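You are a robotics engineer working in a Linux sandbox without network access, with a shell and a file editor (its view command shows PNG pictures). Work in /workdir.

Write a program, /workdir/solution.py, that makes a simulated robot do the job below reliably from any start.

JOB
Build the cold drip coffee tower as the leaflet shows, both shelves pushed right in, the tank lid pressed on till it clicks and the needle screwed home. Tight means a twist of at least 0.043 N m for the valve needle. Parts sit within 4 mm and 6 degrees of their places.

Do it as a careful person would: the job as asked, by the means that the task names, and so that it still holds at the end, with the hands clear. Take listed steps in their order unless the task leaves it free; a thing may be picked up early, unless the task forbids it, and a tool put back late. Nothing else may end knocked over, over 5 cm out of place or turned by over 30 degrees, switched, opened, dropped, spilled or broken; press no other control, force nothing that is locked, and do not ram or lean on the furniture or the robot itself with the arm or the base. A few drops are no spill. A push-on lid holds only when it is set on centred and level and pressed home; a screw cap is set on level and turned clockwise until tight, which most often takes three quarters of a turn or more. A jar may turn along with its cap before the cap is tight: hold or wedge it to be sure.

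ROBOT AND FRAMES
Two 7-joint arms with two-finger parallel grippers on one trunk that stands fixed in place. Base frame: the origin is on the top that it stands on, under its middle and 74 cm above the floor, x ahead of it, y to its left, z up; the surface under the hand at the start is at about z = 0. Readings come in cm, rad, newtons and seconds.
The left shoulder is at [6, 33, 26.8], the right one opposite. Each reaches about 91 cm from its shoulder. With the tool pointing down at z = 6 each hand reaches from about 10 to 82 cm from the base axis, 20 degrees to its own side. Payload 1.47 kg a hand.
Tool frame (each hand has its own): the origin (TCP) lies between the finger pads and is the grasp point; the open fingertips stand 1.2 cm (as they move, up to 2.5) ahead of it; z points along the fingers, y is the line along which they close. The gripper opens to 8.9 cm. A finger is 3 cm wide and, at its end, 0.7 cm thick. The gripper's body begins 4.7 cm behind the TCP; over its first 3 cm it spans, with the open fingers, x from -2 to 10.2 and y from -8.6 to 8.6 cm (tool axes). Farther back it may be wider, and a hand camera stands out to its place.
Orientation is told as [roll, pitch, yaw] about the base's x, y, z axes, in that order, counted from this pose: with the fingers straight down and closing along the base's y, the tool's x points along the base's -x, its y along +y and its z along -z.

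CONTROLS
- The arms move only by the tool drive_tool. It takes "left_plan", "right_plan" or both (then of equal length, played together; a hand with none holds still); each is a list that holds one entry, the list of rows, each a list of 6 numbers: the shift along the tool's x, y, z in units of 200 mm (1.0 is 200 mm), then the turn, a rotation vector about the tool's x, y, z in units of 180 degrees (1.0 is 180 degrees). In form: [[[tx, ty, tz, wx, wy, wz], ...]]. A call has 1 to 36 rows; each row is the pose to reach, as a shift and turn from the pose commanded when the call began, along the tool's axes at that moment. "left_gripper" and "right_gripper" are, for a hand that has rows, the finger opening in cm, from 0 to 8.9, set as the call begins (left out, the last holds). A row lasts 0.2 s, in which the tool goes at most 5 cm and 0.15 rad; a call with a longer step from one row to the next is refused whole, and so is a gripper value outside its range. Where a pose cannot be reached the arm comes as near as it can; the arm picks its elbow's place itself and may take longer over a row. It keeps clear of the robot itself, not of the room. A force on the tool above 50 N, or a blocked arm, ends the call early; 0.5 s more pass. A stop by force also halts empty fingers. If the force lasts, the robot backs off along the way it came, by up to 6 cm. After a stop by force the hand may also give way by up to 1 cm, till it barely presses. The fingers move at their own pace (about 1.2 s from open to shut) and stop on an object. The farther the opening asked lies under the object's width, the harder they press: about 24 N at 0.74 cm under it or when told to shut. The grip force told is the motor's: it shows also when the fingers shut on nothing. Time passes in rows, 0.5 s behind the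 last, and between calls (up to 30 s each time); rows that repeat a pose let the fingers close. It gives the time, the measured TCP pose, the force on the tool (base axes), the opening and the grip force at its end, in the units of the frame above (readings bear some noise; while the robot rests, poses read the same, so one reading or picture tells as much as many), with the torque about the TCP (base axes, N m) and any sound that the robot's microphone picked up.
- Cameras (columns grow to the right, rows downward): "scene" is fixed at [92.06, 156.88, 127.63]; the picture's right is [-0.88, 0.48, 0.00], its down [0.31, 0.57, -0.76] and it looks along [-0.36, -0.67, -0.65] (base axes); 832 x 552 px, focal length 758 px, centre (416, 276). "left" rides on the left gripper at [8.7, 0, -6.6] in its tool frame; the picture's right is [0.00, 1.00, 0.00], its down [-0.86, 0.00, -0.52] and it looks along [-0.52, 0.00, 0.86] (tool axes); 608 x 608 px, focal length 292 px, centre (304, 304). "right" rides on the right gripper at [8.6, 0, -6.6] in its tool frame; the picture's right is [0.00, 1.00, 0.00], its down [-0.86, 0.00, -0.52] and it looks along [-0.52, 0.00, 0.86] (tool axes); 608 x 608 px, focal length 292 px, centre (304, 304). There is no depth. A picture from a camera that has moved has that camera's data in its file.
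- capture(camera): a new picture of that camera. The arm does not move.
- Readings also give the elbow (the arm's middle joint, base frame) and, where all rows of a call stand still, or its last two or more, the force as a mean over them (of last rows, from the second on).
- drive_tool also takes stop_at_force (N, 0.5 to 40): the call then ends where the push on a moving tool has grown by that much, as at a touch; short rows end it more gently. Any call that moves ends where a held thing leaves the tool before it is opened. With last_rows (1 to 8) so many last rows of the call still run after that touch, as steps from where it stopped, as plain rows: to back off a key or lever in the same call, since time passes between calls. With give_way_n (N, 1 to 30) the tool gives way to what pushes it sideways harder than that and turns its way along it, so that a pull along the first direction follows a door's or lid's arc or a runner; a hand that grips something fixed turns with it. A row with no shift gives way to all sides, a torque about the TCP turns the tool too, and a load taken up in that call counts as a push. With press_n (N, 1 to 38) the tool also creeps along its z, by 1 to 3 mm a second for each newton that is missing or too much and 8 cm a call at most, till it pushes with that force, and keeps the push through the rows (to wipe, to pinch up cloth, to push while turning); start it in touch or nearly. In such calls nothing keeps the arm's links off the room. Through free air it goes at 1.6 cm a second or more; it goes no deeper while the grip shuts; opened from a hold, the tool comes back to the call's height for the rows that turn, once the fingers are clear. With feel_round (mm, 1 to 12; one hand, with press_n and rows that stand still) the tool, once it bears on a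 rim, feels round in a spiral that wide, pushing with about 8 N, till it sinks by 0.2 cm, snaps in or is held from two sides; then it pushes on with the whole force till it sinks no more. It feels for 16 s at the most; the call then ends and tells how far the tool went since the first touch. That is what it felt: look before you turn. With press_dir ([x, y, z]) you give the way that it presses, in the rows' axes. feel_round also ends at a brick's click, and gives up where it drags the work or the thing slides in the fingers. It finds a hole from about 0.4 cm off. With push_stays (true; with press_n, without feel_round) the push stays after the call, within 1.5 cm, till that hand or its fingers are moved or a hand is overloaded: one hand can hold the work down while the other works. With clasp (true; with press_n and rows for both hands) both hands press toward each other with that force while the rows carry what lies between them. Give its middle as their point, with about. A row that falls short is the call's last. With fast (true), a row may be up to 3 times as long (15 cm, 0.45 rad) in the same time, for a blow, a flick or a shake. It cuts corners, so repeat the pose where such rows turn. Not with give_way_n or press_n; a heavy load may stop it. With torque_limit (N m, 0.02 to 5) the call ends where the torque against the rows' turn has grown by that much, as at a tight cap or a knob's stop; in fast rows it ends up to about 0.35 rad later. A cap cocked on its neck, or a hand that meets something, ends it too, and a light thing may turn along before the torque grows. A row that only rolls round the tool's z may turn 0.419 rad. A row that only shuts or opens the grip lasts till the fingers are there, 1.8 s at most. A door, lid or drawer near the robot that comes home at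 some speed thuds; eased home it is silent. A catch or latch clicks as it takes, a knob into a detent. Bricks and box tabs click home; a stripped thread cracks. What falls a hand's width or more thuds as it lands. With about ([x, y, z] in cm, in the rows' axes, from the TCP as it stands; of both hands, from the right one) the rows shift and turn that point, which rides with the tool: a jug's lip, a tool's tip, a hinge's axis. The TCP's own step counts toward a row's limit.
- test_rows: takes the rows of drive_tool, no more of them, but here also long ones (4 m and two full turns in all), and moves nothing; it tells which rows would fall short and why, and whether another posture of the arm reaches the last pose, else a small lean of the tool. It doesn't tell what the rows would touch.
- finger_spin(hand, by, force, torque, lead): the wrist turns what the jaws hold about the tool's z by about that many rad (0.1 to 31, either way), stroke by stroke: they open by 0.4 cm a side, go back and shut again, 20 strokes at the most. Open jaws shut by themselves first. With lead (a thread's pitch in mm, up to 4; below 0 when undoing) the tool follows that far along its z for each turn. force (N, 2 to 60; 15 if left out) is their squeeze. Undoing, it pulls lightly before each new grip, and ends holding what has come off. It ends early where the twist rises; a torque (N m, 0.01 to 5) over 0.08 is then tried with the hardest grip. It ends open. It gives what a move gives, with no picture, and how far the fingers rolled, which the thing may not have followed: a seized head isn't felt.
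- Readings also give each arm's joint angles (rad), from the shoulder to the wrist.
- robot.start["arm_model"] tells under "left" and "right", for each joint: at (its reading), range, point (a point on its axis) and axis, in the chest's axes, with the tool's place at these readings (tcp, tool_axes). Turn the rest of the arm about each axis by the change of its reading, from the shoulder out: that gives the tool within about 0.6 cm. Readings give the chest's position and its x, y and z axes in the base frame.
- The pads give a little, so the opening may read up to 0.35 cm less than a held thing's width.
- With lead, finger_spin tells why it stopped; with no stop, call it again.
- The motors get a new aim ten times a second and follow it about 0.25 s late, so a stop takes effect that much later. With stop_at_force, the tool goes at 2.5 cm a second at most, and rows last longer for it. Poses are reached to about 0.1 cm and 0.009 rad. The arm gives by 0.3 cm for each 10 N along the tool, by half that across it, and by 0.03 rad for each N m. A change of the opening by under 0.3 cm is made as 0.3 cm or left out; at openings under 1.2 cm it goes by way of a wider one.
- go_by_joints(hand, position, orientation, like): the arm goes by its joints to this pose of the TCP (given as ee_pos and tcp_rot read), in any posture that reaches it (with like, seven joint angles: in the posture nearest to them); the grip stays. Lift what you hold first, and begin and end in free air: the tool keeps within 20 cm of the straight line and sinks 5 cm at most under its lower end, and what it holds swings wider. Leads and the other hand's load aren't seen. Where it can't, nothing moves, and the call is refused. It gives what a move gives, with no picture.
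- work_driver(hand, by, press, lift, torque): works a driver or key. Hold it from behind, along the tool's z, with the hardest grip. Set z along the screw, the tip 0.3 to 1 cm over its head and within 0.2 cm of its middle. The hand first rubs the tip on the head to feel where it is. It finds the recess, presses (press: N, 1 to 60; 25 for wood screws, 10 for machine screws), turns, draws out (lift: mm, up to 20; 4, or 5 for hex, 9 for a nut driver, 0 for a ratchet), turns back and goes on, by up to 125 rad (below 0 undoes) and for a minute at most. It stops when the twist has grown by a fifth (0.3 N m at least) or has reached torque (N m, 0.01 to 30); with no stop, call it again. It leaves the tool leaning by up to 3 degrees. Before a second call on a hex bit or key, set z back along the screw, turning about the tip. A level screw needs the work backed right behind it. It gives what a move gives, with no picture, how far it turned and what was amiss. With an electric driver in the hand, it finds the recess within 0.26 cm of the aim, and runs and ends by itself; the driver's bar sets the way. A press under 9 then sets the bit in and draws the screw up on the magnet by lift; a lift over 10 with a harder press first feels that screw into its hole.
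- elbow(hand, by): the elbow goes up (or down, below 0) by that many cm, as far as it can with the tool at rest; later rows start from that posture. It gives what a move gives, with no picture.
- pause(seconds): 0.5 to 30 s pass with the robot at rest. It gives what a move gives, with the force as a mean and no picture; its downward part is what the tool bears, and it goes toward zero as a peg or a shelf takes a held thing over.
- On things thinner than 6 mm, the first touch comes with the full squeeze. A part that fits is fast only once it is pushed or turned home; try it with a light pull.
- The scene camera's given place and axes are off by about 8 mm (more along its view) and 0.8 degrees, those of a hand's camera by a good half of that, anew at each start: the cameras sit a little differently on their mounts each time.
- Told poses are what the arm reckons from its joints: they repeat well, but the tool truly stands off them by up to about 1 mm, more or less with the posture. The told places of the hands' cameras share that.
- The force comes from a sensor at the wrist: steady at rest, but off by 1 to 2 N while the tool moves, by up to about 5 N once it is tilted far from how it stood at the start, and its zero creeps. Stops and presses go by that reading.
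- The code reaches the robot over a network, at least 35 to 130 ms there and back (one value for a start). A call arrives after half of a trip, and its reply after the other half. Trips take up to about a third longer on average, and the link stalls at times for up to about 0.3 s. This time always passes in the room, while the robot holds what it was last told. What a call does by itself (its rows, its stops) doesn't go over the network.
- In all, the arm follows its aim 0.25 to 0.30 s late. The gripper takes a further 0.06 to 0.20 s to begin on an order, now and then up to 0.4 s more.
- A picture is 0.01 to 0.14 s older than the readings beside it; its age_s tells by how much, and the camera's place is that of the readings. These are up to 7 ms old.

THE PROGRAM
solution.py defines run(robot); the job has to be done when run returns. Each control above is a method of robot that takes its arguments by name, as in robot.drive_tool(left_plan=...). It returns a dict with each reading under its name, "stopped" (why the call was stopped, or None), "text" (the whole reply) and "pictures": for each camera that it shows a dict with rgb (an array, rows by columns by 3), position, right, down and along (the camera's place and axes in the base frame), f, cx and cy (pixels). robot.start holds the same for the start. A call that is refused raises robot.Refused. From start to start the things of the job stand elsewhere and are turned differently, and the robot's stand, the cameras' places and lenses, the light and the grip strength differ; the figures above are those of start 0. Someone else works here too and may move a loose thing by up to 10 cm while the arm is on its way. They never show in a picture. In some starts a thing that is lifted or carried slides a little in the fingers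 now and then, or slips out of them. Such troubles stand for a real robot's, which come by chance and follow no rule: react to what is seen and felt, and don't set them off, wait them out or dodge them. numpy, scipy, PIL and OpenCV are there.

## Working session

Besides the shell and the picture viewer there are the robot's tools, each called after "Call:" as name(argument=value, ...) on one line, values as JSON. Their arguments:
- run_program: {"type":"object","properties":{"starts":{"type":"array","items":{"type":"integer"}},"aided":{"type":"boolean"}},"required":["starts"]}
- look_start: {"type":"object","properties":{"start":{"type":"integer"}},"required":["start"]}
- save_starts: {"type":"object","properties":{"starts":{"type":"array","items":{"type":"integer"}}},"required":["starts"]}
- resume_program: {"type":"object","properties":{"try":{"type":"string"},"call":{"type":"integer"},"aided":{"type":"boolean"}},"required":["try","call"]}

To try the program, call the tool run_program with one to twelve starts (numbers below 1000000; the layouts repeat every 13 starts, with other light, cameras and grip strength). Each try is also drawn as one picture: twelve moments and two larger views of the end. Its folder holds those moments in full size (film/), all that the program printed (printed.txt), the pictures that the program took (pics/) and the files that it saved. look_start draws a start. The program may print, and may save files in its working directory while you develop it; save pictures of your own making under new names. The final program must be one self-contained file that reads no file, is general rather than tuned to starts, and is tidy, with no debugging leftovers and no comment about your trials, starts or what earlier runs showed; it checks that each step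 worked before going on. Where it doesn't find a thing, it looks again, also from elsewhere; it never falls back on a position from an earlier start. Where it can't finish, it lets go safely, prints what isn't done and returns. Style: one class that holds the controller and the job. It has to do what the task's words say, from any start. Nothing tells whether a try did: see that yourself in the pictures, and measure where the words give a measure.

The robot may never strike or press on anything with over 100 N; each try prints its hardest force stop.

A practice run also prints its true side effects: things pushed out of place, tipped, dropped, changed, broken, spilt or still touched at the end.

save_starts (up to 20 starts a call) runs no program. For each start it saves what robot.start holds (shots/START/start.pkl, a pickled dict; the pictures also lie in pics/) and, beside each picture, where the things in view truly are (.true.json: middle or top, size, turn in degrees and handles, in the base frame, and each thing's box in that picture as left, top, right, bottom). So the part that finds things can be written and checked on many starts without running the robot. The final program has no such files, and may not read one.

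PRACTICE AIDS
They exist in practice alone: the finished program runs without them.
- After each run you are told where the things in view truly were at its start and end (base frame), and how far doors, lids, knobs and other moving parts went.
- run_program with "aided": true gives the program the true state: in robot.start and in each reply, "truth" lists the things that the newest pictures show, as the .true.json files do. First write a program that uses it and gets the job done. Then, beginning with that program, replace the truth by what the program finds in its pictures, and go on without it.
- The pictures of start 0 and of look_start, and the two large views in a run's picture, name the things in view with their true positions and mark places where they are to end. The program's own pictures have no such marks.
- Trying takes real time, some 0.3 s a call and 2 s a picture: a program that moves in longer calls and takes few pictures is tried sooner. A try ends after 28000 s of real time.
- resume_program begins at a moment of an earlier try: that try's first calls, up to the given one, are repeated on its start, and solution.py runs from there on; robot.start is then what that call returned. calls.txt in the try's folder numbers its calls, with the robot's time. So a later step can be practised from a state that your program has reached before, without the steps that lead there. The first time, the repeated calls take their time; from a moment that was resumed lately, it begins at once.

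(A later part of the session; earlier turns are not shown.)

```bash
cd /workdir && sed -n 730,1023p dev/job.py
```

```text
            above = shifted(goal, UP * (top + 3 - place[2, 3]))
            routes.append([shifted(above, -back * heading(yaw_of(goal))), above, shifted(goal, UP * depth), goal])
        place = places[self.go(routes, float(self.reading("opening")), near, least=-0.5)]
        self.ways_out = [self.aim]
        view = self.look()
        self.check_hold(view)
        return place, view

    def check_support(self, view, name, slack):
        """Measures the part that the hand is lined up with, from elsewhere if need be."""
        if self.refit(view, name, slack):
            return
        lined_up, opening, self.ways_out = self.aim, float(self.reading("opening")), []
        if self.seen_in_place(name, slack):
            self.go([[lined_up]], opening, [name], least=-0.5)
            self.ways_out = [self.aim]
            return
        if self.built == ["base"]:
            self.measure_base()
        raise RuntimeError(f"the {name} is not where it was")

    def neighbours(self, name):
        """The parts of the tower that the hand has to come close to with this one."""
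        if name == "needle":
            return ["tank", "lid"]
        return [part for part in self.built if part not in UPRIGHTS or name == "collar"]

    def place_of(self, name):
        """Where a part belongs, going by the part that bears it."""
        if name in SEATS:
            support, depth = SEATS[name]
            return frame(self.things[support][:3, 3] + UP * (height_of(support) - depth))
        return self.things["base"] @ frame((UPRIGHTS[name], 0, 0.9) if name in UPRIGHTS else UP * SHELVES[name])

    def is_placed(self, name):
        play = (0.35, 0.35, 0.8 if name in UPRIGHTS else 0.35)
        return name in self.things and np.all(np.abs(self.things[name] - self.place_of(name))[:3, 3] < play)

    def stack(self, name):
        """Sets a round part into the one below it; the needle is let go a little short of its thread."""
        (support, depth), short = SEATS[name], 1.1 * (name == "needle")
        if name == "collar" and abs(self.hold[0, 2]) > 0.15:
            raise OutOfReach("it needs another grip")
        yaws = yaw_of(self.things["base"]) - yaw_of(np.linalg.inv(self.hold)) + TURNS[::6 if name in BETWEEN else 1]
        top = max(self.things[part][2, 3] + height_of(part) for part in self.built)
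        place, view = self.line_up([standing(self.place_of(name)[:3, 3] + short * UP, yaw) for yaw in yaws],
                                   depth - short, top, 0 if short else 6, self.neighbours(name))
        self.check_support(view, support, [0.15, 0.15, 0, 0, 0, 0])
        place[:3, 3] = self.place_of(name)[:3, 3]
        self.lower(shifted(place, short * UP), depth - short, 0.3 if short else 0.11)
        self.let_go(self.width + 1.0)
        self.things[name] = place
        self.back_out()

    def seen_in_place(self, name, slack):
        """Measures a part of the tower from new viewpoints; tells whether it is there."""
        top = self.things[name][:3, 3] + UP * height_of(name)
        return any(self.refit(view, name, slack) for yaws in (TURNS[:6], TURNS[6:])
                   for view in self.view_point(top, 26, top[2] + 4, yaws))

    def check_seat(self, name):
        slacks = {"upright": [0.2, 0.2, 0.3, 0, 0, 0.02], "shelf": [0.1, 0.3, 0.05, 0, 0, 0.02]}
        slack = slacks.get(kind_of(name), [0.3, 0.3, 0.3, 0, 0, 0])
        if not self.refit(self.look(), name, slack) and not self.seen_in_place(name, slack):
            self.astray[name] = self.things.pop(name)
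            raise RuntimeError("it is not to be seen in its place")
        if not self.is_placed(name):
            raise RuntimeError("it does not sit right")

    def plant(self, name, support="base"):
        """Stands an upright in its slot of the base, or back in the parts block."""
        places = [self.place_of(name)] if support == "base" else self.free_slots(name)
        place, view = self.line_up(places, SLOT_DEPTH, height_of(support), 0, [support])
        slot = np.linalg.inv(self.things[support]) @ place
        self.check_support(view, support, [0.05, 0.05, 0, 0, 0, 0.002])
        try:
            self.lower(self.things[support] @ slot, SLOT_DEPTH)
        except RuntimeError:
            if self.held:
                self.feel_slide(self.things[support] @ slot @ frame((0, 2.6, SLOT_DEPTH)))
            raise
        self.let_go(self.width + 1.8)
        self.things[name], self.ways_out = self.things[support] @ slot, []
        self.line(self.aim @ frame(-7 * UP))

    def slide(self, name):
        """Pushes a shelf into the slots of the uprights, a little higher or lower where it sticks."""
        base = self.things["base"]
        inward = base[:3, 1]
        route = self.shelf_route(base, name, self.hold)
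        if route[0][:3, 2] @ inward < 0:
            raise OutOfReach("it needs another grip")
        self.go([route], GRIPS["shelf"][0], self.built)
        self.check_hold(self.look())
        out, _, goal = self.shelf_route(base, name, self.hold)
        self.line(shifted(goal, -6.8 * inward))
        self.ways_out = [out]
        if self.line(shifted(goal, -4.3 * inward), step=0.3, stop_at_force=4):
            raise RuntimeError("it does not go between the uprights")
        error = self.settle(shifted(goal, -4.3 * inward))
        for rise in (0, 0.08, -0.08, 0.16, -0.16):
            goal = error @ self.shelf_route(base, name, self.hold)[-1]
            self.line(shifted(self.aim, UP * (goal[2, 3] + rise - self.aim[2, 3])))
            self.line(shifted(goal, rise * UP + 0.25 * inward), step=0.12, stop_at_force=4)
            self.check_hold(self.look())
            self.note("slid", rise, (np.linalg.inv(base) @ self.measured() @ self.hold)[:3, 3], self.reading("ft_force") @ base[:3, :3])
            if (np.linalg.inv(base) @ self.measured() @ self.hold)[1, 3] > -0.1:
                break
            self.line(shifted(self.aim, -0.8 * inward), step=0.2)
        else:
            raise RuntimeError("it sticks in the slots")
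        self.let_go(4.5)
        self.things[name], self.ways_out = base @ frame(UP * (SHELVES[name] - 0.03)), []
        self.line(shifted(self.aim, 1.5 * UP - 5 * inward))

    def clicked(self):
        return "snap" in self.sounds or "click" in self.sounds

    def press_lid(self):
        """Presses the lid on with the shut fingers, harder each time, till it has clicked."""
        if self.clicked():
            return
        self.grip(0)
        touches = [tool_pose(self.things["lid"][:3, 3] + UP * (1.6 + tip_length(0)), yaw) for yaw in TURNS]
        touch = touches[self.go([[shifted(pose, 3 * UP), pose] for pose in touches], 0, ["lid"])]
        self.ways_out = [self.aim]
        self.line(shifted(touch, 0.7 * UP))
        self.line(shifted(touch, -0.6 * UP), step=0.1, stop_at_force=3)
        for force in (10, 16, 22, 30, 38):
            if not self.clicked():
                self.call("drive_tool", **{f"{self.hand}_plan": [[[0] * 6] * 4]}, press_n=force)
        self.aims[self.hand] = self.measured()
        self.back_out()
        if not self.clicked():
            raise RuntimeError("it did not click")

    def measure_needle(self):
        """Measures the needle's head, starting from the lid, which may have shifted with its shelf."""
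        view = self.look()
        if self.refit(view, "lid", [0.5, 0.5, 0, 0, 0, 0], 0.8):
            self.things["needle"][:2, 3] = self.things["lid"][:2, 3]
        self.check_support(view, "needle", [0.1, 0.1, 0.3, 0, 0, 0])

    def screw_needle(self):
        """Screws the needle home in short strokes, pressing so that the tank holds against the twist."""
        self.grip(4.0)
        level = self.things["lid"][2, 3] + 1.6 + 0.9 + tip_length(GRIPS["needle"][0])
        axis = self.things["needle"][:3, 3] * [1, 1, 0] + UP * level
        routes = [[tool_pose(axis + 3 * UP, yaw)] + [tool_pose(axis, yaw + turn) for turn in (0, 0.7, 0, -0.7)]
                  for yaw in TURNS]
        yaw = TURNS[self.go(routes, 4.0, ["needle", "lid"])]
        self.ways_out = [self.aim]
        self.measure_needle()
        axis[:2] = self.things["needle"][:2, 3]
        if self.line(tool_pose(axis, yaw), step=0.3, stop_at_force=4):
            raise RuntimeError("the fingers do not go round its head")
        aside, inward, seated, twists = np.zeros(3), self.things["base"][:3, 1], False, [0.0]
        for _ in range(45):
            self.line(tool_pose(axis, yaw + 0.7))
            if abs(self.grip(0) - GRIPS["needle"][0]) > 0.45:
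                self.grip(3.6)
                raise RuntimeError("its head is not between the fingers")
            self.line(tool_pose(axis + aside - UP * (0.8 if seated else 0.35), yaw - 0.7), hold=3)
            push, twist = self.reading("ft_force"), self.reading("torque")[2]
            self.line(tool_pose(axis + aside, yaw - 0.7), opening=3.6, hold=3)
            push, twist = push - self.reading("ft_force"), twist - self.reading("torque")[2]
            self.note("stroke", seated, aside @ self.things["base"][:3, :3], push @ self.things["base"][:3, :3], twist)
            twists += [twist] * seated
            if np.mean(twists[-2:]) > AMPLE_TWIST or len(twists) > 7:
                break
            seated = bool(twist > 0.028)
            # The hand is kept bearing lightly inward, so that the strokes do not work the shelf out.
            aside = np.clip(aside + 0.04 * (push + 0.4 * inward) * [1, 1, 0], -0.25, 0.25)
        self.back_out()
        home = self.things["needle"][2, 3] = self.things["lid"][2, 3] + 1.6 - 7.0
        self.measure_needle()
        if self.things["needle"][2, 3] > home + 0.35:
            raise RuntimeError("it is not home")
        if np.convolve(twists, (0.5, 0.5)).max() < LEAST_TWIST:
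            raise RuntimeError("it did not come tight")

    def shelf_is_in(self, name, play):
        """Looks from the front at whether a shelf stands out by less than `play` at both uprights."""
        base, yaws = self.things["base"], TURNS
        for _ in range(3):
            views = self.view_point(apply(base, (0, -3.5, SHELVES[name])), 27, SHELVES[name] + 3, yaws)
            if views and self.refit(views[0], name, [0.2, 0.4, 0.02, 0, 0, 0.05]):
                place = np.linalg.inv(base) @ self.things[name]
                self.note("shelf", name, place)
                return place[1, 3] - 5.2 * abs(yaw_of(place)) > -play
            yaws = self.other_yaws()
        return False

    def push_shelves(self):
        """Takes a shelf that has worked loose by its tab, which squares it, and pushes it back in."""
        base = self.things["base"]
        inward = base[:3, 1]
        for name, level in SHELVES.items():
            if self.shelf_is_in(name, 0.2):
                continue
            self.grip(4.5)
            grasps = [base @ tool_pose((0, -3.8, level + 0.9), side * np.pi / 2, -side * lean)
                      @ frame((1.5 * side, 0, -tip_length(GRIPS["shelf"][0])))
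                      for side in (1, -1) for lean in (0.4, 0.6, 0.85)]
            grasp = grasps[self.go([[shifted(pose, UP - 4 * inward), pose] for pose in grasps], 4.5, [name])]
            self.ways_out = [self.aim]
            if not self.line(grasp, step=0.5, hold=2, stop_at_force=4):
                self.grip(0)
                self.line(shifted(grasp, 0.6 * inward), step=0.1, stop_at_force=5)
                self.grip(4.5)
            self.back_out()
            self.things[name] = self.place_of(name)
            if not self.shelf_is_in(name, 0.4):
                raise RuntimeError(f"the {name} is not right in")

    def assemble(self, name):
        """Takes a part to its place; after a mishap it looks again, takes a new grip or seeks the part."""
        for attempt in range(12):
            try:
                if name in self.astray:
                    self.hunt(name, self.astray[name])
                if not self.is_placed(name):
                    if not self.held:
                        if name == "carafe" and attempt:
                            self.sound_carafe()
                        self.pick(name)
                    if self.lay is not None and name in SEATS:
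                        self.set_down(self.hand)
                        continue
                    (self.stack if name in SEATS else self.plant if name in UPRIGHTS else self.slide)(name)
                self.check_seat(name)
                self.built.append(name)
                return
            except RuntimeError as trouble:
                print(f"{name}: {trouble}")
                hopeless = isinstance(trouble, OutOfReach) and (self.held is None or name not in UPRIGHTS)
            try:
                self.back_out()
                if self.held and (hopeless or attempt % 2):
                    self.set_down(self.hand)
                elif not self.held and hopeless and attempt and name in self.things:
                    if attempt % 2:
                        self.fetch(name)
                    else:
                        self.astray[name] = self.things[name]
            except RuntimeError as trouble:
                print(f"{name}: {trouble}")
        raise RuntimeError(f"the {name} is not in its place")

    def persist(self, subject, step):
        """Does a step, anew after a mishap."""
        for _ in range(3):
            try:
                for name, last in list(self.astray.items()):
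                    self.hunt(name, last)
                return step()
            except RuntimeError as trouble:
                print(f"{subject}: {trouble}")
            self.back_out()
            if self.held:
                self.set_down(self.hand)
        raise RuntimeError(f"the work on the {subject} failed")

    def build(self):
        views = self.survey()
        for _ in range(3):
            if not self.persist("base", self.make_room):
                break
            views = []
        self.measure_base(views)
        for name in ORDER:
            self.sounds = ""
            self.assemble(name)
            if name == "lid":
                self.persist(name, self.press_lid)
        self.persist("needle", self.screw_needle)
        self.persist("shelves", self.push_shelves)

    def put_away(self):
        """Puts down what the hand still holds and takes it clear."""
        for step in (self.back_out, lambda: self.held and self.set_down(self.hand), self.park):
            try:
                step()
            except (RuntimeError, self.robot.Refused) as trouble:
                print(f"clearing away: {trouble}")

    def work(self):
        try:
            self.build()
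            print("The tower is built.")
        except Exception as trouble:
            missing = [name for name in ORDER if name not in self.built]
            print(f"Not finished: {trouble}. Parts not in place: {', '.join(missing) or 'none'}.")
        self.put_away()
```

```bash
cd /workdir && cat dev/core.py
```

```text
import numpy as np
from scipy.spatial import ConvexHull
from scipy.spatial.transform import Rotation

UP = np.array([0.0, 0.0, 1.0])
TOOL_DOWN = np.diag([-1.0, 1.0, -1.0])
HANDS = ("left", "right")
FULL_OPEN = 8.9
TURNS = np.arange(12) * np.pi / 6
JOINT_BOUNDS = np.array([(-3.0, -1.2, -2.0, 0.3, -3.2, -1.7, -3.2), (3.0, 1.9, 2.0, 3.2, 3.2, 3.0, 3.2)])

MAST = np.array([(0, 0, 3, 6.0), (0, 0, 10, 5.0), (-9, 0, 11, 3.5)]
                + [(-1 - 19 * t, 0, 12 + 76 * t, 3.0) for t in np.linspace(0, 1.2, 20)])


def unit(v):
    v = np.asarray(v, float)
    return v / np.linalg.norm(v, axis=-1, keepdims=True)


def heading(angle):
    return np.array([np.cos(angle), np.sin(angle), 0.0])


def frame(position=(0, 0, 0), rotation=np.eye(3)):
    pose = np.eye(4)
    pose[:3, :3], pose[:3, 3] = rotation, position
    return pose


def spin(axis, angle):
    return Rotation.from_euler(axis, angle).as_matrix()


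def standing(position, yaw=0.0):
    return frame(position, spin("z", yaw))


def tool_pose(position, yaw, lean=0.0):
    """Fingers down, the camera toward yaw + pi; a positive lean lifts the camera's side."""
    return frame(position, spin("z", yaw) @ spin("y", lean) @ TOOL_DOWN)


def shifted(pose, offset):
    return frame(offset) @ pose


def apply(pose, points):
    return np.asarray(points, float) @ pose[:3, :3].T + pose[:3, 3]


def yaw_of(pose):
    return np.arctan2(pose[1, 0], pose[0, 0])


def tip_length(opening):
    """How far the fingertips stand ahead of the TCP."""
    return np.sqrt(5.5 ** 2 - (opening / 2 - 0.9) ** 2) - 3.0


def hand_balls(opening):
    """Spheres (x, y, z, radius) that cover the hand, in the tool frame."""
    half, tip = opening / 2, tip_length(opening)
    side = [(x, half + 0.45, tip - 0.6, 0.6) for x in (-0.95, 0, 0.95)]
    side += [(x, half + 0.75, tip - z, 0.85) for x in (-0.7, 0.7) for z in (1.8, 3.2, 4.6)]
    side += [(0, half + 2.5, tip - 6, 1.2), (0, 4.5 + 0.72 * half, -4.7 - 0.4 * half, 1.2),
             (0, 3, -6.8, 2.5), (0, 2.1, -10, 3.1)]
    middle = [(0, 0, -6.8, 2.5), (0, 0, -13.5, 4.4), (9.1, 0, -7.7, 2.0), (6.6, 0, -9.6, 0.9), (4.9, 0, -10.7, 0.9),
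              (-4.2, 0.7, -9.4, 1.5), (-4.2, -0.7, -9.4, 1.5), (-4.2, 0, -11.2, 1.9)]
    return np.array(side + [(x, -y, z, r) for x, y, z, r in side] + middle)


def solid(pose, centre, half, radius=0.0):
    """A box with half sizes `half`, widened by `radius` in its x-y plane."""
    return np.r_[apply(pose, centre), np.linalg.inv(pose[:3, :3]).T.ravel(), half, radius]


def distance_to(solids, points):
    """Signed distance from each point to the nearest solid."""
    points = np.asarray(points)
    nearest = np.full(points.shape[:-1], 1e3)
    for s in solids:
        d = np.abs((points - s[:3]) @ s[3:12].reshape(3, 3)) - s[12:15]
        flat = (np.hypot(np.maximum(d[..., 0], 0), np.maximum(d[..., 1], 0))
                + np.minimum(np.maximum(d[..., 0], d[..., 1]), 0) - s[15])
        nearest = np.minimum(nearest, np.hypot(np.maximum(flat, 0), np.maximum(d[..., 2], 0))
                             + np.minimum(np.maximum(flat, d[..., 2]), 0))
    return nearest


def ball_gap(a, b):
    """Least gap between two sets of spheres, for each posture."""
    a, b = a.astype(np.float32), b.astype(np.float32).swapaxes(-1, -2)
    squares = sum((a[..., k, None] - b[..., None, k, :]) ** 2 for k in range(3))
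    return (np.sqrt(squares) - a[..., 3:] - b[..., 3:, :]).min(axis=(-1, -2))


class OutOfReach(RuntimeError):
    """The hand cannot get to where it is wanted."""


class Core:
    def __init__(self, robot):
        self.robot = robot
        self.state = dict(robot.start)
        self.rng = np.random.default_rng(0)
        self.chains = {hand: self.read_chain(hand) for hand in HANDS}
        self.aims = {hand: self.measured(hand) for hand in HANDS}
        self.hand = "left"
        self.things = {}
        self.astray = {}
        self.held = self.hold = None
        self.load = np.zeros((0, 4))
        self.room = self.leeway = None
        self.shunned = []
        self.sounds = ""

    # ---- readings ----

    def call(self, control, **arguments):
        reply = getattr(self.robot, control)(**arguments)
        self.state.update(reply)
        self.sounds += str(reply.get("heard") or "")
        if reply.get("stopped"):
            self.aims[self.hand] = self.measured()
            if self.held and "left the tool" in reply["stopped"]:
                self.lose()
        return reply

    def lose(self):
        """Notes that the held thing is gone, and where to look for it."""
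        self.astray[self.held] = self.measured() @ self.hold
        self.held, self.load = None, np.zeros((0, 4))
        raise RuntimeError("it slipped out of the fingers")

    def reading(self, name, hand=None):
        return np.array(self.state[f"{hand or self.hand}_{name}"], float)

    def measured(self, hand=None):
        turn = Rotation.from_euler("xyz", self.reading("tcp_rot", hand)).as_matrix()
        return frame(self.reading("ee_pos", hand), turn @ TOOL_DOWN)

    @property
    def aim(self):
        return self.aims[self.hand]

    # ---- kinematics ----

    def read_chain(self, hand):
        model = self.state["arm_model"][hand]
        chest = frame(self.state["chest position"], np.transpose(self.state["chest axes"]))
        axes = unit(model["axis"]) @ chest[:3, :3].T
        tool = frame(model["tcp"], Rotation.from_matrix(np.transpose(model["tool_axes"])).as_matrix())
        low, high = np.clip(np.transpose(model["range"]), *JOINT_BOUNDS)
        return dict(at=np.array(model["at"]), low=low, high=high, axes=axes, tool=chest @ tool,
                    points=apply(chest, model["point"]), side=np.sign(axes[0, 2]),
                    cross=np.cross(np.eye(3), axes[:, None]))

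    def forward(self, q, hand=None):
        """Tool poses, joint points and joint axes for an array of postures."""
        chain = self.chains[hand or self.hand]
        change = (np.atleast_2d(q) - chain["at"])[..., None, None]
        cross = chain["cross"]
        turns = np.eye(3) + np.sin(change) * cross + (1 - np.cos(change)) * (cross @ cross)
        pose = np.tile(np.eye(4), (len(turns), 1, 1))
        points, axes = np.zeros((2, len(turns), 7, 3))
        for j in range(7):
            points[:, j] = pose[:, :3, :3] @ chain["points"][j] + pose[:, :3, 3]
            axes[:, j] = pose[:, :3, :3] @ chain["axes"][j]
            pose[:, :3, :3] = pose[:, :3, :3] @ turns[:, j]
            pose[:, :3, 3] = points[:, j] - pose[:, :3, :3] @ chain["points"][j]
        return pose @ chain["tool"], points, axes

    def inverse(self, goals, q, rounds):
        """Moves each posture by least joint motion to its goal; tells which got there."""
        chain = self.chains[self.hand]
        q = np.array(q, float)
        for _ in range(rounds):
            poses, points, axes = self.forward(q)
            turn = Rotation.from_matrix(goals[:, :3, :3] @ poses[:, :3, :3].transpose(0, 2, 1))
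            error = np.c_[(goals[:, :3, 3] - poses[:, :3, 3]) / 25, turn.as_rotvec()]
            levers = np.cross(axes, poses[:, None, :3, 3] - points) / 25
            jacobian = np.concatenate([levers, axes], axis=2)
            normal = jacobian.transpose(0, 2, 1) @ jacobian + 1e-3 * np.eye(6)
            step = (jacobian @ np.linalg.solve(normal, error[..., None]))[..., 0]
            q += step / np.maximum(1, np.abs(step).max(axis=1, keepdims=True) / 0.4)
            q[:, 4::2] = (q[:, 4::2] + np.pi) % (2 * np.pi) - np.pi
            q[:, :4] = np.clip(q[:, :4], chain["low"][:4], chain["high"][:4])
        inside = np.all((q > chain["low"] + 0.07) & (q < chain["high"] - 0.07), axis=1)
        return q, inside & (np.linalg.norm(error, axis=1) < 4e-3)

    def arm_balls(self, q, hand=None):
        """Tool poses, and spheres over the arm: seven up to the upper arm, the elbow, the rest."""
        poses, p, a = self.forward(q, hand)
        side = self.chains[hand or self.hand]["side"]
        shoulder, upper, elbow, wrist = p[:, 0], p[:, 2] - p[:, 0], p[:, 3], p[:, 4]
        fore, back = -side * a[:, 4], -poses[:, :3, 2]
        balls = [(shoulder - 22 * UP, 5.8), (shoulder - 15 * UP, 5.2), (shoulder - 8 * UP, 5.2),
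                 (shoulder, 5.4), (shoulder + 7.5 * side * a[:, 1], 5.4),
                 (shoulder + 0.27 * upper + 6 * side * a[:, 1], 5.4),
                 (shoulder + 0.5 * upper + side * a[:, 1], 5.4), (shoulder + 0.75 * upper, 5.2),
                 (elbow, 5.4), (elbow - 6.5 * side * a[:, 3], 5.4),
                 (wrist + 28 * fore - 4 * side * a[:, 3], 5.4), (wrist + 21 * fore, 5.0),
                 (wrist + 14 * fore, 5.0), (wrist + 7 * fore - 4 * side * a[:, 5], 4.5),
                 (wrist - 5 * side * a[:, 5], 4.8), (wrist + side * a[:, 5], 4.6),
                 (poses[:, :3, 3] + 24.5 * back, 5.0), (poses[:, :3, 3] + 18.5 * back, 4.2)]
        return poses, np.stack([np.c_[c, np.full(len(c), r)] for c, r in balls], axis=1)

    # ---- keeping clear ----

    def obstacles(self, without=()):
        return [s for name, pose in self.things.items() if name not in without
                for s in self.solids_of(name, pose)]

    def carried_balls(self, poses, opening):
        local = np.vstack([hand_balls(opening), self.load])
        centres = local[:, :3] @ poses[:, :3, :3].transpose(0, 2, 1) + poses[:, None, :3, 3]
        return np.concatenate([centres, np.broadcast_to(local[:, 3:], centres.shape[:2] + (1,))], axis=2)

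    def hand_gap(self, poses, opening, near=()):
        """Gap between the hand with its load and all things but those that it works on."""
        balls = self.carried_balls(poses, opening)
        return (distance_to(self.obstacles(near), balls[..., :3]) - balls[..., 3]).min(axis=1)

    def arm_gap(self, q, opening):
        """Gap between the arm and the things, the table, the walls and the rest of the robot."""
        other = HANDS[self.hand == "left"]
        other_pose, other_arm = self.arm_balls(self.reading("joint angles", other), other)
        other_hand = hand_balls(FULL_OPEN)
        fixed = np.vstack([MAST, other_arm[0], np.c_[apply(other_pose[0], other_hand[:, :3]), other_hand[:, 3]]])
        poses, arm = self.arm_balls(q)
        outer = np.concatenate([arm[:, 12:], self.carried_balls(poses, opening)], axis=1)
        links = arm[:, 6:]
        gaps = [(distance_to(self.obstacles(), arm[:, 4:, :3]) - arm[:, 4:, 3]).min(axis=1) - 0.5,
                (links[..., 2] - links[..., 3]).min(axis=1) - 1,
                ball_gap(links, fixed) - 1, ball_gap(outer, fixed) - 1, ball_gap(outer, arm[:, :8]) - 1.4]
        gaps += [20 * np.abs(q - posture).max(axis=1) - 3 for posture in self.shunned]
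        gaps += [(leeway - balls[..., :2] @ self.room[:, :2].T - self.room[:, 2]).min(axis=(1, 2))
                 for balls, leeway in ((arm[:, 7:12], 2), (outer, self.leeway))]
        return np.min(gaps, axis=0)

    def mark_room(self, oriented=True):
        """The walls are not measured, so the elbows keep to the hull of places that are surely free.

        The hand may go farther out ahead and, once the leaflet has been seen from close by, on all sides but its back.
        """
        spots = [chain["points"][0] + 11 * heading(a) for chain in self.chains.values() for a in TURNS]
        spots += [s[:3] + corner * s[12:15] @ s[3:12].reshape(3, 3).T
                  for s in self.obstacles([] if oriented else ["leaflet"])
                  for corner in np.array([(1, 1, 0), (1, -1, 0), (-1, 1, 0), (-1, -1, 0)])]
        spots += [self.robot.start[f"{hand}_ee_pos"] for hand in HANDS] + [(36, 38, 0), (36, -38, 0)]
        spots = np.array(spots)[:, :2]
        sides = ConvexHull(spots).equations
        backs = [heading(yaw_of(self.things["leaflet"]) + np.pi / 2 + skew)[:2]
                 for skew in (-0.2, 0, 0.2) if oriented and "leaflet" in self.things]
        self.room = np.vstack([sides, *[(*back, -max(spots @ back)) for back in backs]])
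        self.leeway = np.r_[np.where(oriented | (sides[:, 0] > 0.1), 11, 4.5), np.full(len(backs), 4.5)]

    def choose(self, routes, opening, near=(), costs=0.0, least=0.3):
        """Picks the best of some routes of tool poses; gives its index and first posture."""
        routes = np.array(routes)
        gaps = self.hand_gap(routes.reshape(-1, 4, 4), opening, near).reshape(routes.shape[:2]).min(axis=1)
        costs = costs + np.maximum(0, 2.5 - gaps) ** 2
        order = [i for i in np.argsort(costs) if gaps[i] > least]
        if not order:
            raise OutOfReach("there is no room for the hand")
        index, q = np.zeros(0, int), np.zeros((0, 7))
        for attempt in range(7):
            fresh = self.rng.choice(order[:12 * (attempt + 1)], 300 - len(index))
            index, q = np.r_[index, fresh], np.r_[q, self.guesses(routes[fresh, 0])]
            q, cost = self.postures(routes[index], q, opening)
            cost += costs[index]
            ranked = np.argsort(cost)
            best = ranked[0]
            if cost[best] < (2.5, 4, 6, 12, 12, 12, 50)[attempt] + costs[order[0]]:
                return index[best], q[best]
            kept = np.tile(ranked[:15], 10)
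            index, q = index[kept], q[kept] + 0.3 * self.rng.normal(size=(150, 7)) * (np.arange(150) >= 15)[:, None]
        raise OutOfReach("no free posture reaches there")

    def guesses(self, poses):
        """Random postures, some with the wrist turned over, from which to seek these poses."""
        chain = self.chains[self.hand]
        toward = poses[:, :2, 3] - chain["points"][0, :2]
        spread = self.rng.choice([0.15, 0.5, 1.0], (len(poses), 1)) * [1, 0.5, 1.2, 0.3, 1.4, 0.5, 0]
        q = [0, 0.1, 0, 1.8, 0, 1.2, 0] + spread * self.rng.normal(size=(len(poses), 7))
        q[:, 0] += chain["side"] * np.arctan2(toward[:, 1], toward[:, 0])
        q[1::4, 4:6] = self.rng.uniform((-3, -1), (3, 0), (len(q[1::4]), 2))
        q[::10] = self.reading("joint angles")
        return q

    def postures(self, routes, guesses, opening):
        """The posture near each guess at which its route begins, and the cost of going on from there."""
        chain, now = self.chains[self.hand], self.reading("joint angles")
        first, good = self.inverse(routes[:, 0], guesses, 30)
        q, cost = first.copy(), np.where(good, 0.0, 1e4)
        for poses in routes.transpose(1, 0, 2, 3):
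            alive = np.flatnonzero(cost < 1e4)
            if not len(alive):
                break
            moved, good = self.inverse(poses[alive], q[alive], 6)
            good &= np.abs(moved - q[alive]).max(axis=1) < 1.0
            gap = self.arm_gap(moved, opening)
            slack = np.minimum(moved - chain["low"], chain["high"] - moved).min(axis=1)
            strain = (0.4 * np.maximum(0, 3.5 - gap) ** 2 + 100 * (gap < 0.8) + 8 * np.maximum(0, 0.4 - slack)
                      + 4 * np.maximum(0, 1.0 - moved[:, 3]) + 0.5 * np.abs(moved[:, [2, 4]]).sum(axis=1)
                      + 4 * np.maximum(0, 0.35 - np.abs(moved[:, 5])) + 4 * (moved[:, 5] < 0))
            cost[alive] = np.where(good, np.maximum(cost[alive], strain), 1e4)
            q[alive] = moved
        turned_over = first[:, 5] * now[5] < 0
        return first, cost + 0.15 * np.abs(first - now).sum(axis=1) + (8 if self.held else 2) * turned_over

    def gaps_along(self, a, b):
        """Tool poses and gaps along the straight way between two postures."""
        q = np.linspace(a, b, int(np.abs(b - a).max() / 0.04) + 2)
        opening = float(self.reading("opening"))
        poses = self.forward(q)[0]
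        balls = self.carried_balls(poses, opening)
        return q, poses, np.min([self.arm_gap(q, opening) + 1, self.hand_gap(poses, opening),
                                 (balls[..., 2] - balls[..., 3]).min(axis=1) - 5.5], axis=0)

    def find_way(self, start, goal, sway):
        """Postures with free straight ways between them, on which the tool tilts by `sway` at most."""
        ends = [min(2.5, gap - 0.2 * abs(gap)) for gap in (self.gaps_along(q, q)[2][0] for q in (start, goal))]
        ups = self.forward([start, goal])[0][:, 2, :3]
        sway += np.arccos(min(1, ups[0] @ ups[1])) / 2

        def reach(a, b):
            """How far the straight way from a to b is free."""
            q, poses, gaps = self.gaps_along(a, b)
            need = np.min([np.full(len(q), 2.5)] + [end + 5 * np.abs(q - at).max(axis=1)
                                                   for end, at in zip(ends, (start, goal))], axis=0)
            free = (gaps >= np.where(need > 0, need, need - 1)) & ((poses[:, 2, :3] @ ups.T).max(axis=1) > np.cos(sway))
            return b if free.all() else q[max(0, free.argmin() - 2)]

        def grow(tree, target):
            way = min(tree, key=lambda w: np.abs(w[-1] - target).sum())
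            new = reach(way[-1], target)
            if np.abs(new - way[-1]).max() > 0.1 or new is target:
                tree.append(way + [new])
                return tree[-1]
            return None

        if reach(start, goal) is goal:
            return [start, goal]
        trees, spread = ([[start]], [[goal]]), np.linspace(0.15, 1.1, 1200)[:, None]
        targets = start + (goal - start) * np.clip(self.rng.uniform(-0.3, 1.3, (len(spread), 1)), 0, 1)
        poses = self.forward(targets)[0]
        level = Rotation.from_rotvec(np.cross(poses[:, :3, :3] @ unit(ups.sum(axis=0)), UP))
        poses[::2, :3, :3] = (level.as_matrix() @ poses[:, :3, :3])[::2]
        poses[:, :3, 3] += spread * (self.rng.normal(size=(len(spread), 3)) * [16, 16, 10] + 10 * UP)
        targets, good = self.inverse(poses, targets + 0.6 * spread * self.rng.normal(size=targets.shape), 12)
        for attempt, target in enumerate(q for q in targets[good] if self.arm_gap(q[None], FULL_OPEN)[0] > 1.5):
            mine = grow(trees[attempt % 2], target)
            theirs = mine and grow(trees[1 - attempt % 2], mine[-1])
            if theirs and theirs[-1] is mine[-1]:
                way = theirs + mine[-2::-1] if attempt % 2 else mine + theirs[-2::-1]
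                short = [0]
                while short[-1] < len(way) - 1:
                    short.append(next(j for j in range(len(way) - 1, short[-1], -1)
                                      if j == short[-1] + 1 or reach(way[short[-1]], way[j]) is way[j]))
                return [way[j] for j in short]
        return None

    # ---- moving ----

    def travel(self, way):
        """Goes through postures in short legs, on which the robot takes no ways of its own; tells whether it could."""
        for a, b in zip(way, way[1:]):
            stride = np.array([1, 1, 1, 1, 1, 1, 1.6]) * (0.7 if min(a[5], b[5]) > 0.5 else 0.35)
            for q in np.linspace(a, b, int(np.abs((b - a) / stride).max()) + 2)[1:]:
                if not self.take_posture(q):
                    self.shunned.append(q)
                    return False
                planned, reached = self.arm_balls([q, self.reading("joint angles")])[1]
                if np.abs(reached - planned).max() > 5:
                    return False
        return True

    def take_posture(self, q):
        """Goes to a posture by the joints; tells whether the robot found a way."""
        pose = self.forward(q)[0][0]
        angles = Rotation.from_matrix(pose[:3, :3] @ TOOL_DOWN).as_euler("xyz")
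        try:
            reply = self.call("go_by_joints", hand=self.hand, position=pose[:3, 3].tolist(),
                              orientation=angles.tolist(), like=q.tolist())
        except self.robot.Refused:
            return False
        if reply["stopped"]:
            raise RuntimeError(f"the arm was stopped on its way: {reply['stopped']}")
        self.aims[self.hand] = pose
        return True

    def go(self, routes, opening, near=(), costs=0.0, least=0.3):
        """Goes round all known things to the first pose of the best route; gives that route's index."""
        costs, self.shunned = costs + np.zeros(len(routes)), []
        for sway in (0.3, 0.5, 1.9, 1.9, 1.9):
            index, posture = self.choose(routes, opening, near, costs, least)
            now = self.reading("joint angles")
            way = self.find_way(now, posture, 1.9 if now[5] * posture[5] < 0 else sway + 0.6 * (not self.held))
            if way and self.travel(way):
                return index
            costs[index] += 3
        raise OutOfReach("no free way leads there")

    def line(self, goal, step=3.0, opening=None, hold=0, **limits):
        """Drives the tool straight to a pose; tells whether one of the limits stopped it on the way."""
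        while True:
            start = self.aim
            change = np.linalg.inv(start) @ goal
            shift, turn = change[:3, 3], Rotation.from_matrix(change[:3, :3]).as_rotvec()
            count = int(max(np.linalg.norm(shift) / step, np.linalg.norm(turn) / min(0.12, step / 10))) + 1
            parts = np.minimum(np.arange(1, min(count + hold, 36) + 1) / count, 1)
            rows = np.outer(parts, np.r_[shift / 20, turn / np.pi])
            arguments = {f"{self.hand}_plan": [rows.tolist()], **limits}
            if opening is not None:
                arguments[f"{self.hand}_gripper"] = float(opening)
            reply = self.call("drive_tool", **arguments)
            stopped, done = reply["stopped"] or "", parts[-1]
            if "left the tool" in stopped:
                continue
            if "short by" in reply["text"] or stopped and not limits:
                self.aims[self.hand] = self.measured()
                raise (RuntimeError if stopped else OutOfReach)(f"the tool fell short of its pose {stopped}")
            if stopped:
                if "on the row's line" not in stopped or not shift.any():
                    return True
                done = (np.linalg.inv(start) @ self.measured())[:3, 3] @ shift / (shift @ shift)
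            self.aims[self.hand] = start @ frame(shift * done, Rotation.from_rotvec(turn * done).as_matrix())
            if stopped or done == 1:
                return bool(stopped)

    def grip(self, opening):
        self.line(self.aim, opening=opening)
        return float(self.reading("opening"))
```

```bash
cd /workdir && cat dev/dbg.py dev/full.py dev/slip.py; sed -n 1,110p dev/see.py
```

```text
import resource,pickle,time,os,glob,traceback
import job
from job import *
np.set_printoptions(precision=2,suppress=True,linewidth=200)
def fmt(a):
    if isinstance(a,np.ndarray) and a.shape==(4,4): return f"[{a[0,3]:.2f} {a[1,3]:.2f} {a[2,3]:.2f} y{np.degrees(yaw_of(a)):.1f} t{np.degrees(np.arccos(min(1,abs(a[2,2])))):.1f}]"
    if isinstance(a,(float,np.floating)): return f"{a:.2f}"
    return str(a)
class Dbg(Job):
    ncall=0; loud=False
    def __init__(s,robot):
        Job.__init__(s,robot); job.print=s.say
    def note(s,*a):
        t=' '.join([f"#{s.ncall}",*map(fmt,a)])
        open('log.txt','a').write(t+'\n')
        if s.loud: print(t)
    def say(s,*a):
        s.note(*a)
        if not s.loud: print(' '.join([f"#{s.ncall}",*map(fmt,a)])[:170])
    def call(s,control,**a):
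        before=s.reading('joint angles'); n=s.state.get('time')
        try: o=Job.call(s,control,**a)
        except (RuntimeError,s.robot.Refused) as e:
            s.ncall+=isinstance(e,RuntimeError); (s.note if 'no way' in str(e) else s.say)('CALL',control,str(e)[:150]); s.note('   from',before,'to',np.array(a.get('like',0))); raise
        s.ncall+=1
        if control=='go_by_joints':
            q=s.reading('joint angles'); d=np.abs(s.arm_balls(q)[1]-s.arm_balls(np.array(a['like']))[1]).max()
            if o['stopped'] or d>5: s.say('GO off by',d,'from',before,'plan',np.array(a['like']),'got',q,o['stopped'])
        if control=='capture' and a['camera']=='scene': pickle.dump(o['pictures']['scene'],open('scene.pkl','wb'))
        elif control=='capture':
            h=a['camera']; pic=dict(o['pictures'][h]); pic.update(truth=o.get('truth'),tool=s.measured(h),opening=float(s.reading('opening',h)),hand=h,q=s.reading('joint angles',h),things=dict(s.things),held=s.held,hold=s.hold,mount=s.mounts[h])
            pic['rgb']=cv2.imencode('.png',np.ascontiguousarray(pic['rgb']))[1]
            pickle.dump(pic,open(f'v{s.ncall:03d}.pkl','wb'))
        x=s.extra()
        if any(w in x for w in('leant','heard: th','heard: cr','passed its limit','above','blocked','left the','short by')): s.say('!!',control,x)
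        return o
    def extra(s):
        x=[l[:160] for l in s.state['text'].split('\n') if not l.startswith(('time','left_','right_','chest','left joints','right joints','hardest'))]
        return ' / '.join(x).replace('the force on the tool changed by as much as was asked; the commanded pose now lies on the row','FORCE')
    def sh(s,tag=''):
        h=s.hand; o=s.state
        s.say(f"{tag} p{o[h+'_ee_pos']} e{s.measured()[:3,3]-s.aim[:3,3]} F{o[h+'_ft_force']} T{o[h+'_torque']} w{o[h+'_opening']} g{o[h+'_gripper_force']} {s.extra()}")
    def ts(s,*ks):
        tr=s.state.get('truth') or []
        if tr: s.note('   TRUE',' | '.join(f"{t['name'].split()[-1]} {t['centre'][:2]} z{t['foot_top_z']} y{t['yaw']} t{t['tilt']}" for t in tr if t['name'].split()[-1] in ks))
    def check_hold(s,view):
        s.ts(kind_of(s.held)); Job.check_hold(s,view); s.note('   belief',s.measured()@s.hold)
    def check_seat(s,name):
        try: Job.check_seat(s,name)
        finally: s.ts(kind_of(name))
    def save(s,name):
        d={k:v for k,v in s.__dict__.items() if k not in('robot','state')}
        pickle.dump(d,open(f'st_{name.replace(" ","")}.pkl','wb')); s.note('SAVED',name,s.state['time'])
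    def restore(s,run,name):
        s.__dict__.update(pickle.load(open(f'/workdir/runs/{run}/st_{name.replace(" ","")}.pkl','rb')))
    def lose(s):
        s.say('LOST',s.held,s.measured()@s.hold); Job.lose(s)
    def hunt(s,name,last):
        try: Job.hunt(s,name,last)
        finally: s.ts(kind_of(name))
    def build(s):
        try: Job.build(s)
        except (RuntimeError,s.robot.Refused): raise
        except Exception: s.note(traceback.format_exc()); print('BUG'); raise
    def assemble(s,name): s.save(name); Job.assemble(s,name)
    def shelf_is_in(s,name,play):
        r=Job.shelf_is_in(s,name,play); s.ts('shelf','tank','base','needle'); return r
    def screw_needle(s): s.save('screw'); Job.screw_needle(s)
    def rest(s,name):
        for n in ORDER[ORDER.index(name):]:
            s.sounds=''; s.assemble(n)
            if n=='lid': s.persist('lid',s.press_lid)
        s.persist('needle',s.screw_needle); s.persist('shelves',s.push_shelves); s.park()
    def attempt(s,f,*a):
        t=time.process_time()
        try: f(*a); s.say('DONE',f'cpu {time.process_time()-t:.0f} MB {resource.getrusage(0).ru_maxrss/1024:.0f}')
        except RuntimeError as e: s.say('GAVE UP',e,[x.name for x in traceback.extract_tb(e.__traceback__)[1:]])
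import sys
sys.path.insert(0,'/workdir/dev')
from dbg import *
def run(robot):
    s=Dbg(robot); s.attempt(s.work)
import sys
sys.path.insert(0,'/workdir/dev')
from dbg import *
class Slip(Dbg):
    def plan(s,n):
        s.r=np.random.default_rng(int(abs(s.state['left_joint angles'][0]+s.state['right_joint angles'][1])*1e4)+int(s.state['pictures']['scene']['rgb'].sum()%1000))
        s.slips={str(k):str(s.r.choice(['lift','carry'])) for k in s.r.choice(ORDER,n,replace=False)}; s.say('SLIPS',s.slips)
    def fall(s):
        name=s.held; del s.slips[name]; s.say('INJECT',name,s.measured()@s.hold); s.held=None
        s.line(shifted(s.aim,UP*.5+.5*heading(s.r.uniform(0,6.3))),opening=min(8.9,s.width+2.5),hold=3); s.held=name; s.lose()
    def back_out(s):
        if s.held and s.slips.get(s.held)=='lift' and s.ways_out:
            s.line(shifted(s.aim,UP*s.r.uniform(0,5))); s.fall()
        Dbg.back_out(s)
    def travel(s,way):
        if s.held and s.slips.get(s.held)=='carry':
            Dbg.travel(s,[way[0],way[0]+(way[1]-way[0])*s.r.uniform(.1,.7)]); s.fall()
        return Dbg.travel(s,way)
def run(robot):
    s=Slip(robot); s.plan(2); s.attempt(s.work)
from functools import lru_cache

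import cv2
from core import *

# Colours against the table top: log brightness, log red/green, log blue/green, and their spreads.
COLOURS = {
    "table": (-0.08, 0.0, 0.0, 0.19, 0.018, 0.02),
    "glass": (0.05, -0.055, 0.0, 0.22, 0.02, 0.025),
    "white": (0.5, 0.01, 0.0, 0.15, 0.03, 0.035),
    "paper": (0.35, 0.045, -0.07, 0.22, 0.02, 0.03),
    "slate": (-0.5, -0.018, 0.045, 0.16, 0.018, 0.022),
    "rubber": (-0.9, 0.02, 0.05, 0.28, 0.022, 0.028),
    "coffee": (-1.0, 0.11, -0.02, 0.3, 0.035, 0.035),
    "teal": (-0.2, -0.52, 0.03, 0.35, 0.16, 0.05),
    "blue": (-0.2, -0.23, 0.22, 0.3, 0.07, 0.07),
    "gold": (-0.15, 0.18, -0.78, 0.5, 0.13, 0.22),
    "brown": (-0.5, 0.22, -0.14, 0.25, 0.04, 0.05),
    "wood": (-0.15, 0.26, -0.37, 0.4, 0.045, 0.085),
}
LABELS = {name: i for i, name in enumerate([*COLOURS, "other", "hidden"])}
LABELS["coffee"] = LABELS["rubber"]


def disc(radius, bottom, top, x=0.0):
    return (x, 0, bottom, top, radius, radius, radius)


SOCKET, POINT = disc(0.8, 3.2, 4.5, 5.5), disc(0.09, 0, 0.7)
# Each shape: its colour, its slabs and its holes, as x, y, bottom, top, half sizes, corner radius.
SHAPES = {
    "base": ("slate", [(0, 0, 0, 2.6, 8.49, 5.99, 0.8)],
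             [disc(3.0, 1, 2.6), (-5.2, 0, 1, 2.6, 0.65, 2.05, 0), (5.2, 0, 1, 2.6, 0.65, 2.05, 0)]),
    "block": ("wood", [(0, 0, 0, 2.3, 8.5, 4, 0.8), SOCKET], []),
    "upright": ("wood", [(0, y, low, high, 0.6, half, 0.05) for y, low, high, half in (
        (0, 10.85, 21.3, 3), (0, 0, 1.7, 2), (0, 1.7, 9.7, 3), (1.95, 9.7, 10.85, 1.05), (1.95, 21.3, 22.45, 1.05),
        (0, 22.45, 23.6, 3), (0, 23.6, 24.5, 2.1))], []),
    "shelf": ("wood", [(0, 0, 0, 1, 7.59, 2.99, 0.5), (0, -4.2, 0, 1, 1.39, 1.99, 0.5)],
              [disc(2.06, -1, 1), (-5.2, 2.4, -1, 1, 0.65, 1.6, 0), (5.2, 2.4, -1, 1, 0.65, 1.6, 0)]),
    "carafe": ("glass", [disc(2.88, 0, 7.2)], [disc(2.68, 1, 7.2)]),
    "ring": ("white", [disc(2.88, 0.8, 1.7), disc(2.52, 0, 0.8)], [disc(2.05, 1, 1.7)]),
    "collar": ("rubber", [disc(2.59, 0.8, 1.8), disc(1.98, 0, 0.8)], [disc(1.65, 0, 1.8)]),
    "glass": ("glass", [disc(2.48, 1.6, 6.1), disc(1.52, 0, 1.6)], [disc(2.28, 2, 6.1)]),
    "basket": ("coffee", [disc(2.67, 3, 4), disc(2.13, 0, 3)], [disc(1.88, 3, 4)]),
    "plate": ("teal", [disc(2.4, 0.6, 0.9), disc(1.75, 0, 0.6), disc(0.65, 0.9, 2.4)], []),
    "nozzle": ("gold", [disc(2.59, 1.15, 2.3), disc(1.98, 0, 1.15)], [disc(1.65, 1, 2.3)]),
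    "tank": ("blue", [disc(2.88, 1.1, 7.1), disc(1.52, 0, 1.1)], [disc(2.68, 2, 7.1)]),
    "lid": ("brown", [disc(2.89, 0.7, 1.6), disc(2.55, 0, 0.7)], [disc(0.4, 0, 1.6)]),
    "needle": ("gold", [disc(1.18, 7, 8.5), disc(0.273, 0.6, 7), POINT], []),
    "leaflet": ("paper", [(0, 0, -0.3, 0, 21, 14.85, 0.05)], []),
}
RACK_SLOTS = (0.0, -5.5)
SHAPES["rack"] = ("wood", SHAPES["block"][1] + [(x, 0, 2.3, 25.1, 0.6, 3, 0.05) for x in RACK_SLOTS], [])
CLEAR, FLAT = ("carafe", "glass", "tank"), ("ring", "collar", "nozzle", "lid")
BROAD = ("base", "shelf", "block")
AT_REST = {"needle": frame((7.67, 0, 0.21), spin("y", -1.43)), "leaflet": frame((0, 0, 13.6), spin("x", 1.04))}
# The tilts, in degrees, at which a part that has fallen over may come to rest.
FALLS = {**dict.fromkeys(("carafe", *FLAT), (90, 180)), "glass": (59, 90, 180), "tank": (38, 90, 180),
         "basket": (78, 180), "plate": (143,), "upright": (90,)}
# Further colours in which bare metal and glass may show, by kind and by whether it has fallen over.
ALIKE = {("needle", False): ["wood"], ("basket", True): ["table", "slate", "glass"],
         ("carafe", True): ["white"], ("glass", True): ["white"]}
CAMERA = frame((8.65, 0, -6.57), spin("y", -0.543) @ spin("z", np.pi / 2))
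ON_TABLE = np.array([1.0, 1.0, 0, 0, 0, 0.1])


def kind_of(name):
    return name.split()[-1]


def layer_of(kind):
    return "print" if kind == "leaflet" else "labels"


def apart(a, b):
    return np.linalg.norm(a[:2, 3] - b[:2, 3])


def nudge(change):
    return frame(change[:3], Rotation.from_rotvec(change[3:]).as_matrix())


def solids(slabs, pose=np.eye(4)):
    return [solid(pose, (x, y, (low + high) / 2), (half_x - r, half_y - r, (high - low) / 2), r)
            for x, y, low, high, half_x, half_y, r in slabs]


@lru_cache(None)
def outline(slab, spacing):
    """Points round a slab's footprint, and their outward normals."""
    def steps(length):
        count = round(length / spacing)
        return (np.arange(count) + 0.5) / max(count, 1)

    x, y, _, _, half_x, half_y, radius = slab
    inner, rows = np.array([half_x - radius, half_y - radius, 0]), []
    for k, signs in enumerate([(1, 1, 0), (-1, 1, 0), (-1, -1, 0), (1, -1, 0)]):
        corner, side = inner * signs + (x, y, 0), 2 * inner[k % 2]
        rows += [(corner, heading((k + t) * np.pi / 2)) for t in steps(radius * np.pi / 2)]
        rows += [(corner + t * side * heading((k + 2) * np.pi / 2), heading((k + 1) * np.pi / 2)) for t in steps(side)]
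    centres, normals = np.reshape(rows, (-1, 2, 3)).transpose(1, 0, 2)
    return centres + radius * normals, normals


def in_material(kind, points):
    _, slabs, holes = SHAPES[kind]
    return (distance_to(solids(slabs), points) < 0) & (distance_to(solids(holes), points) > 0)


@lru_cache(None)
```

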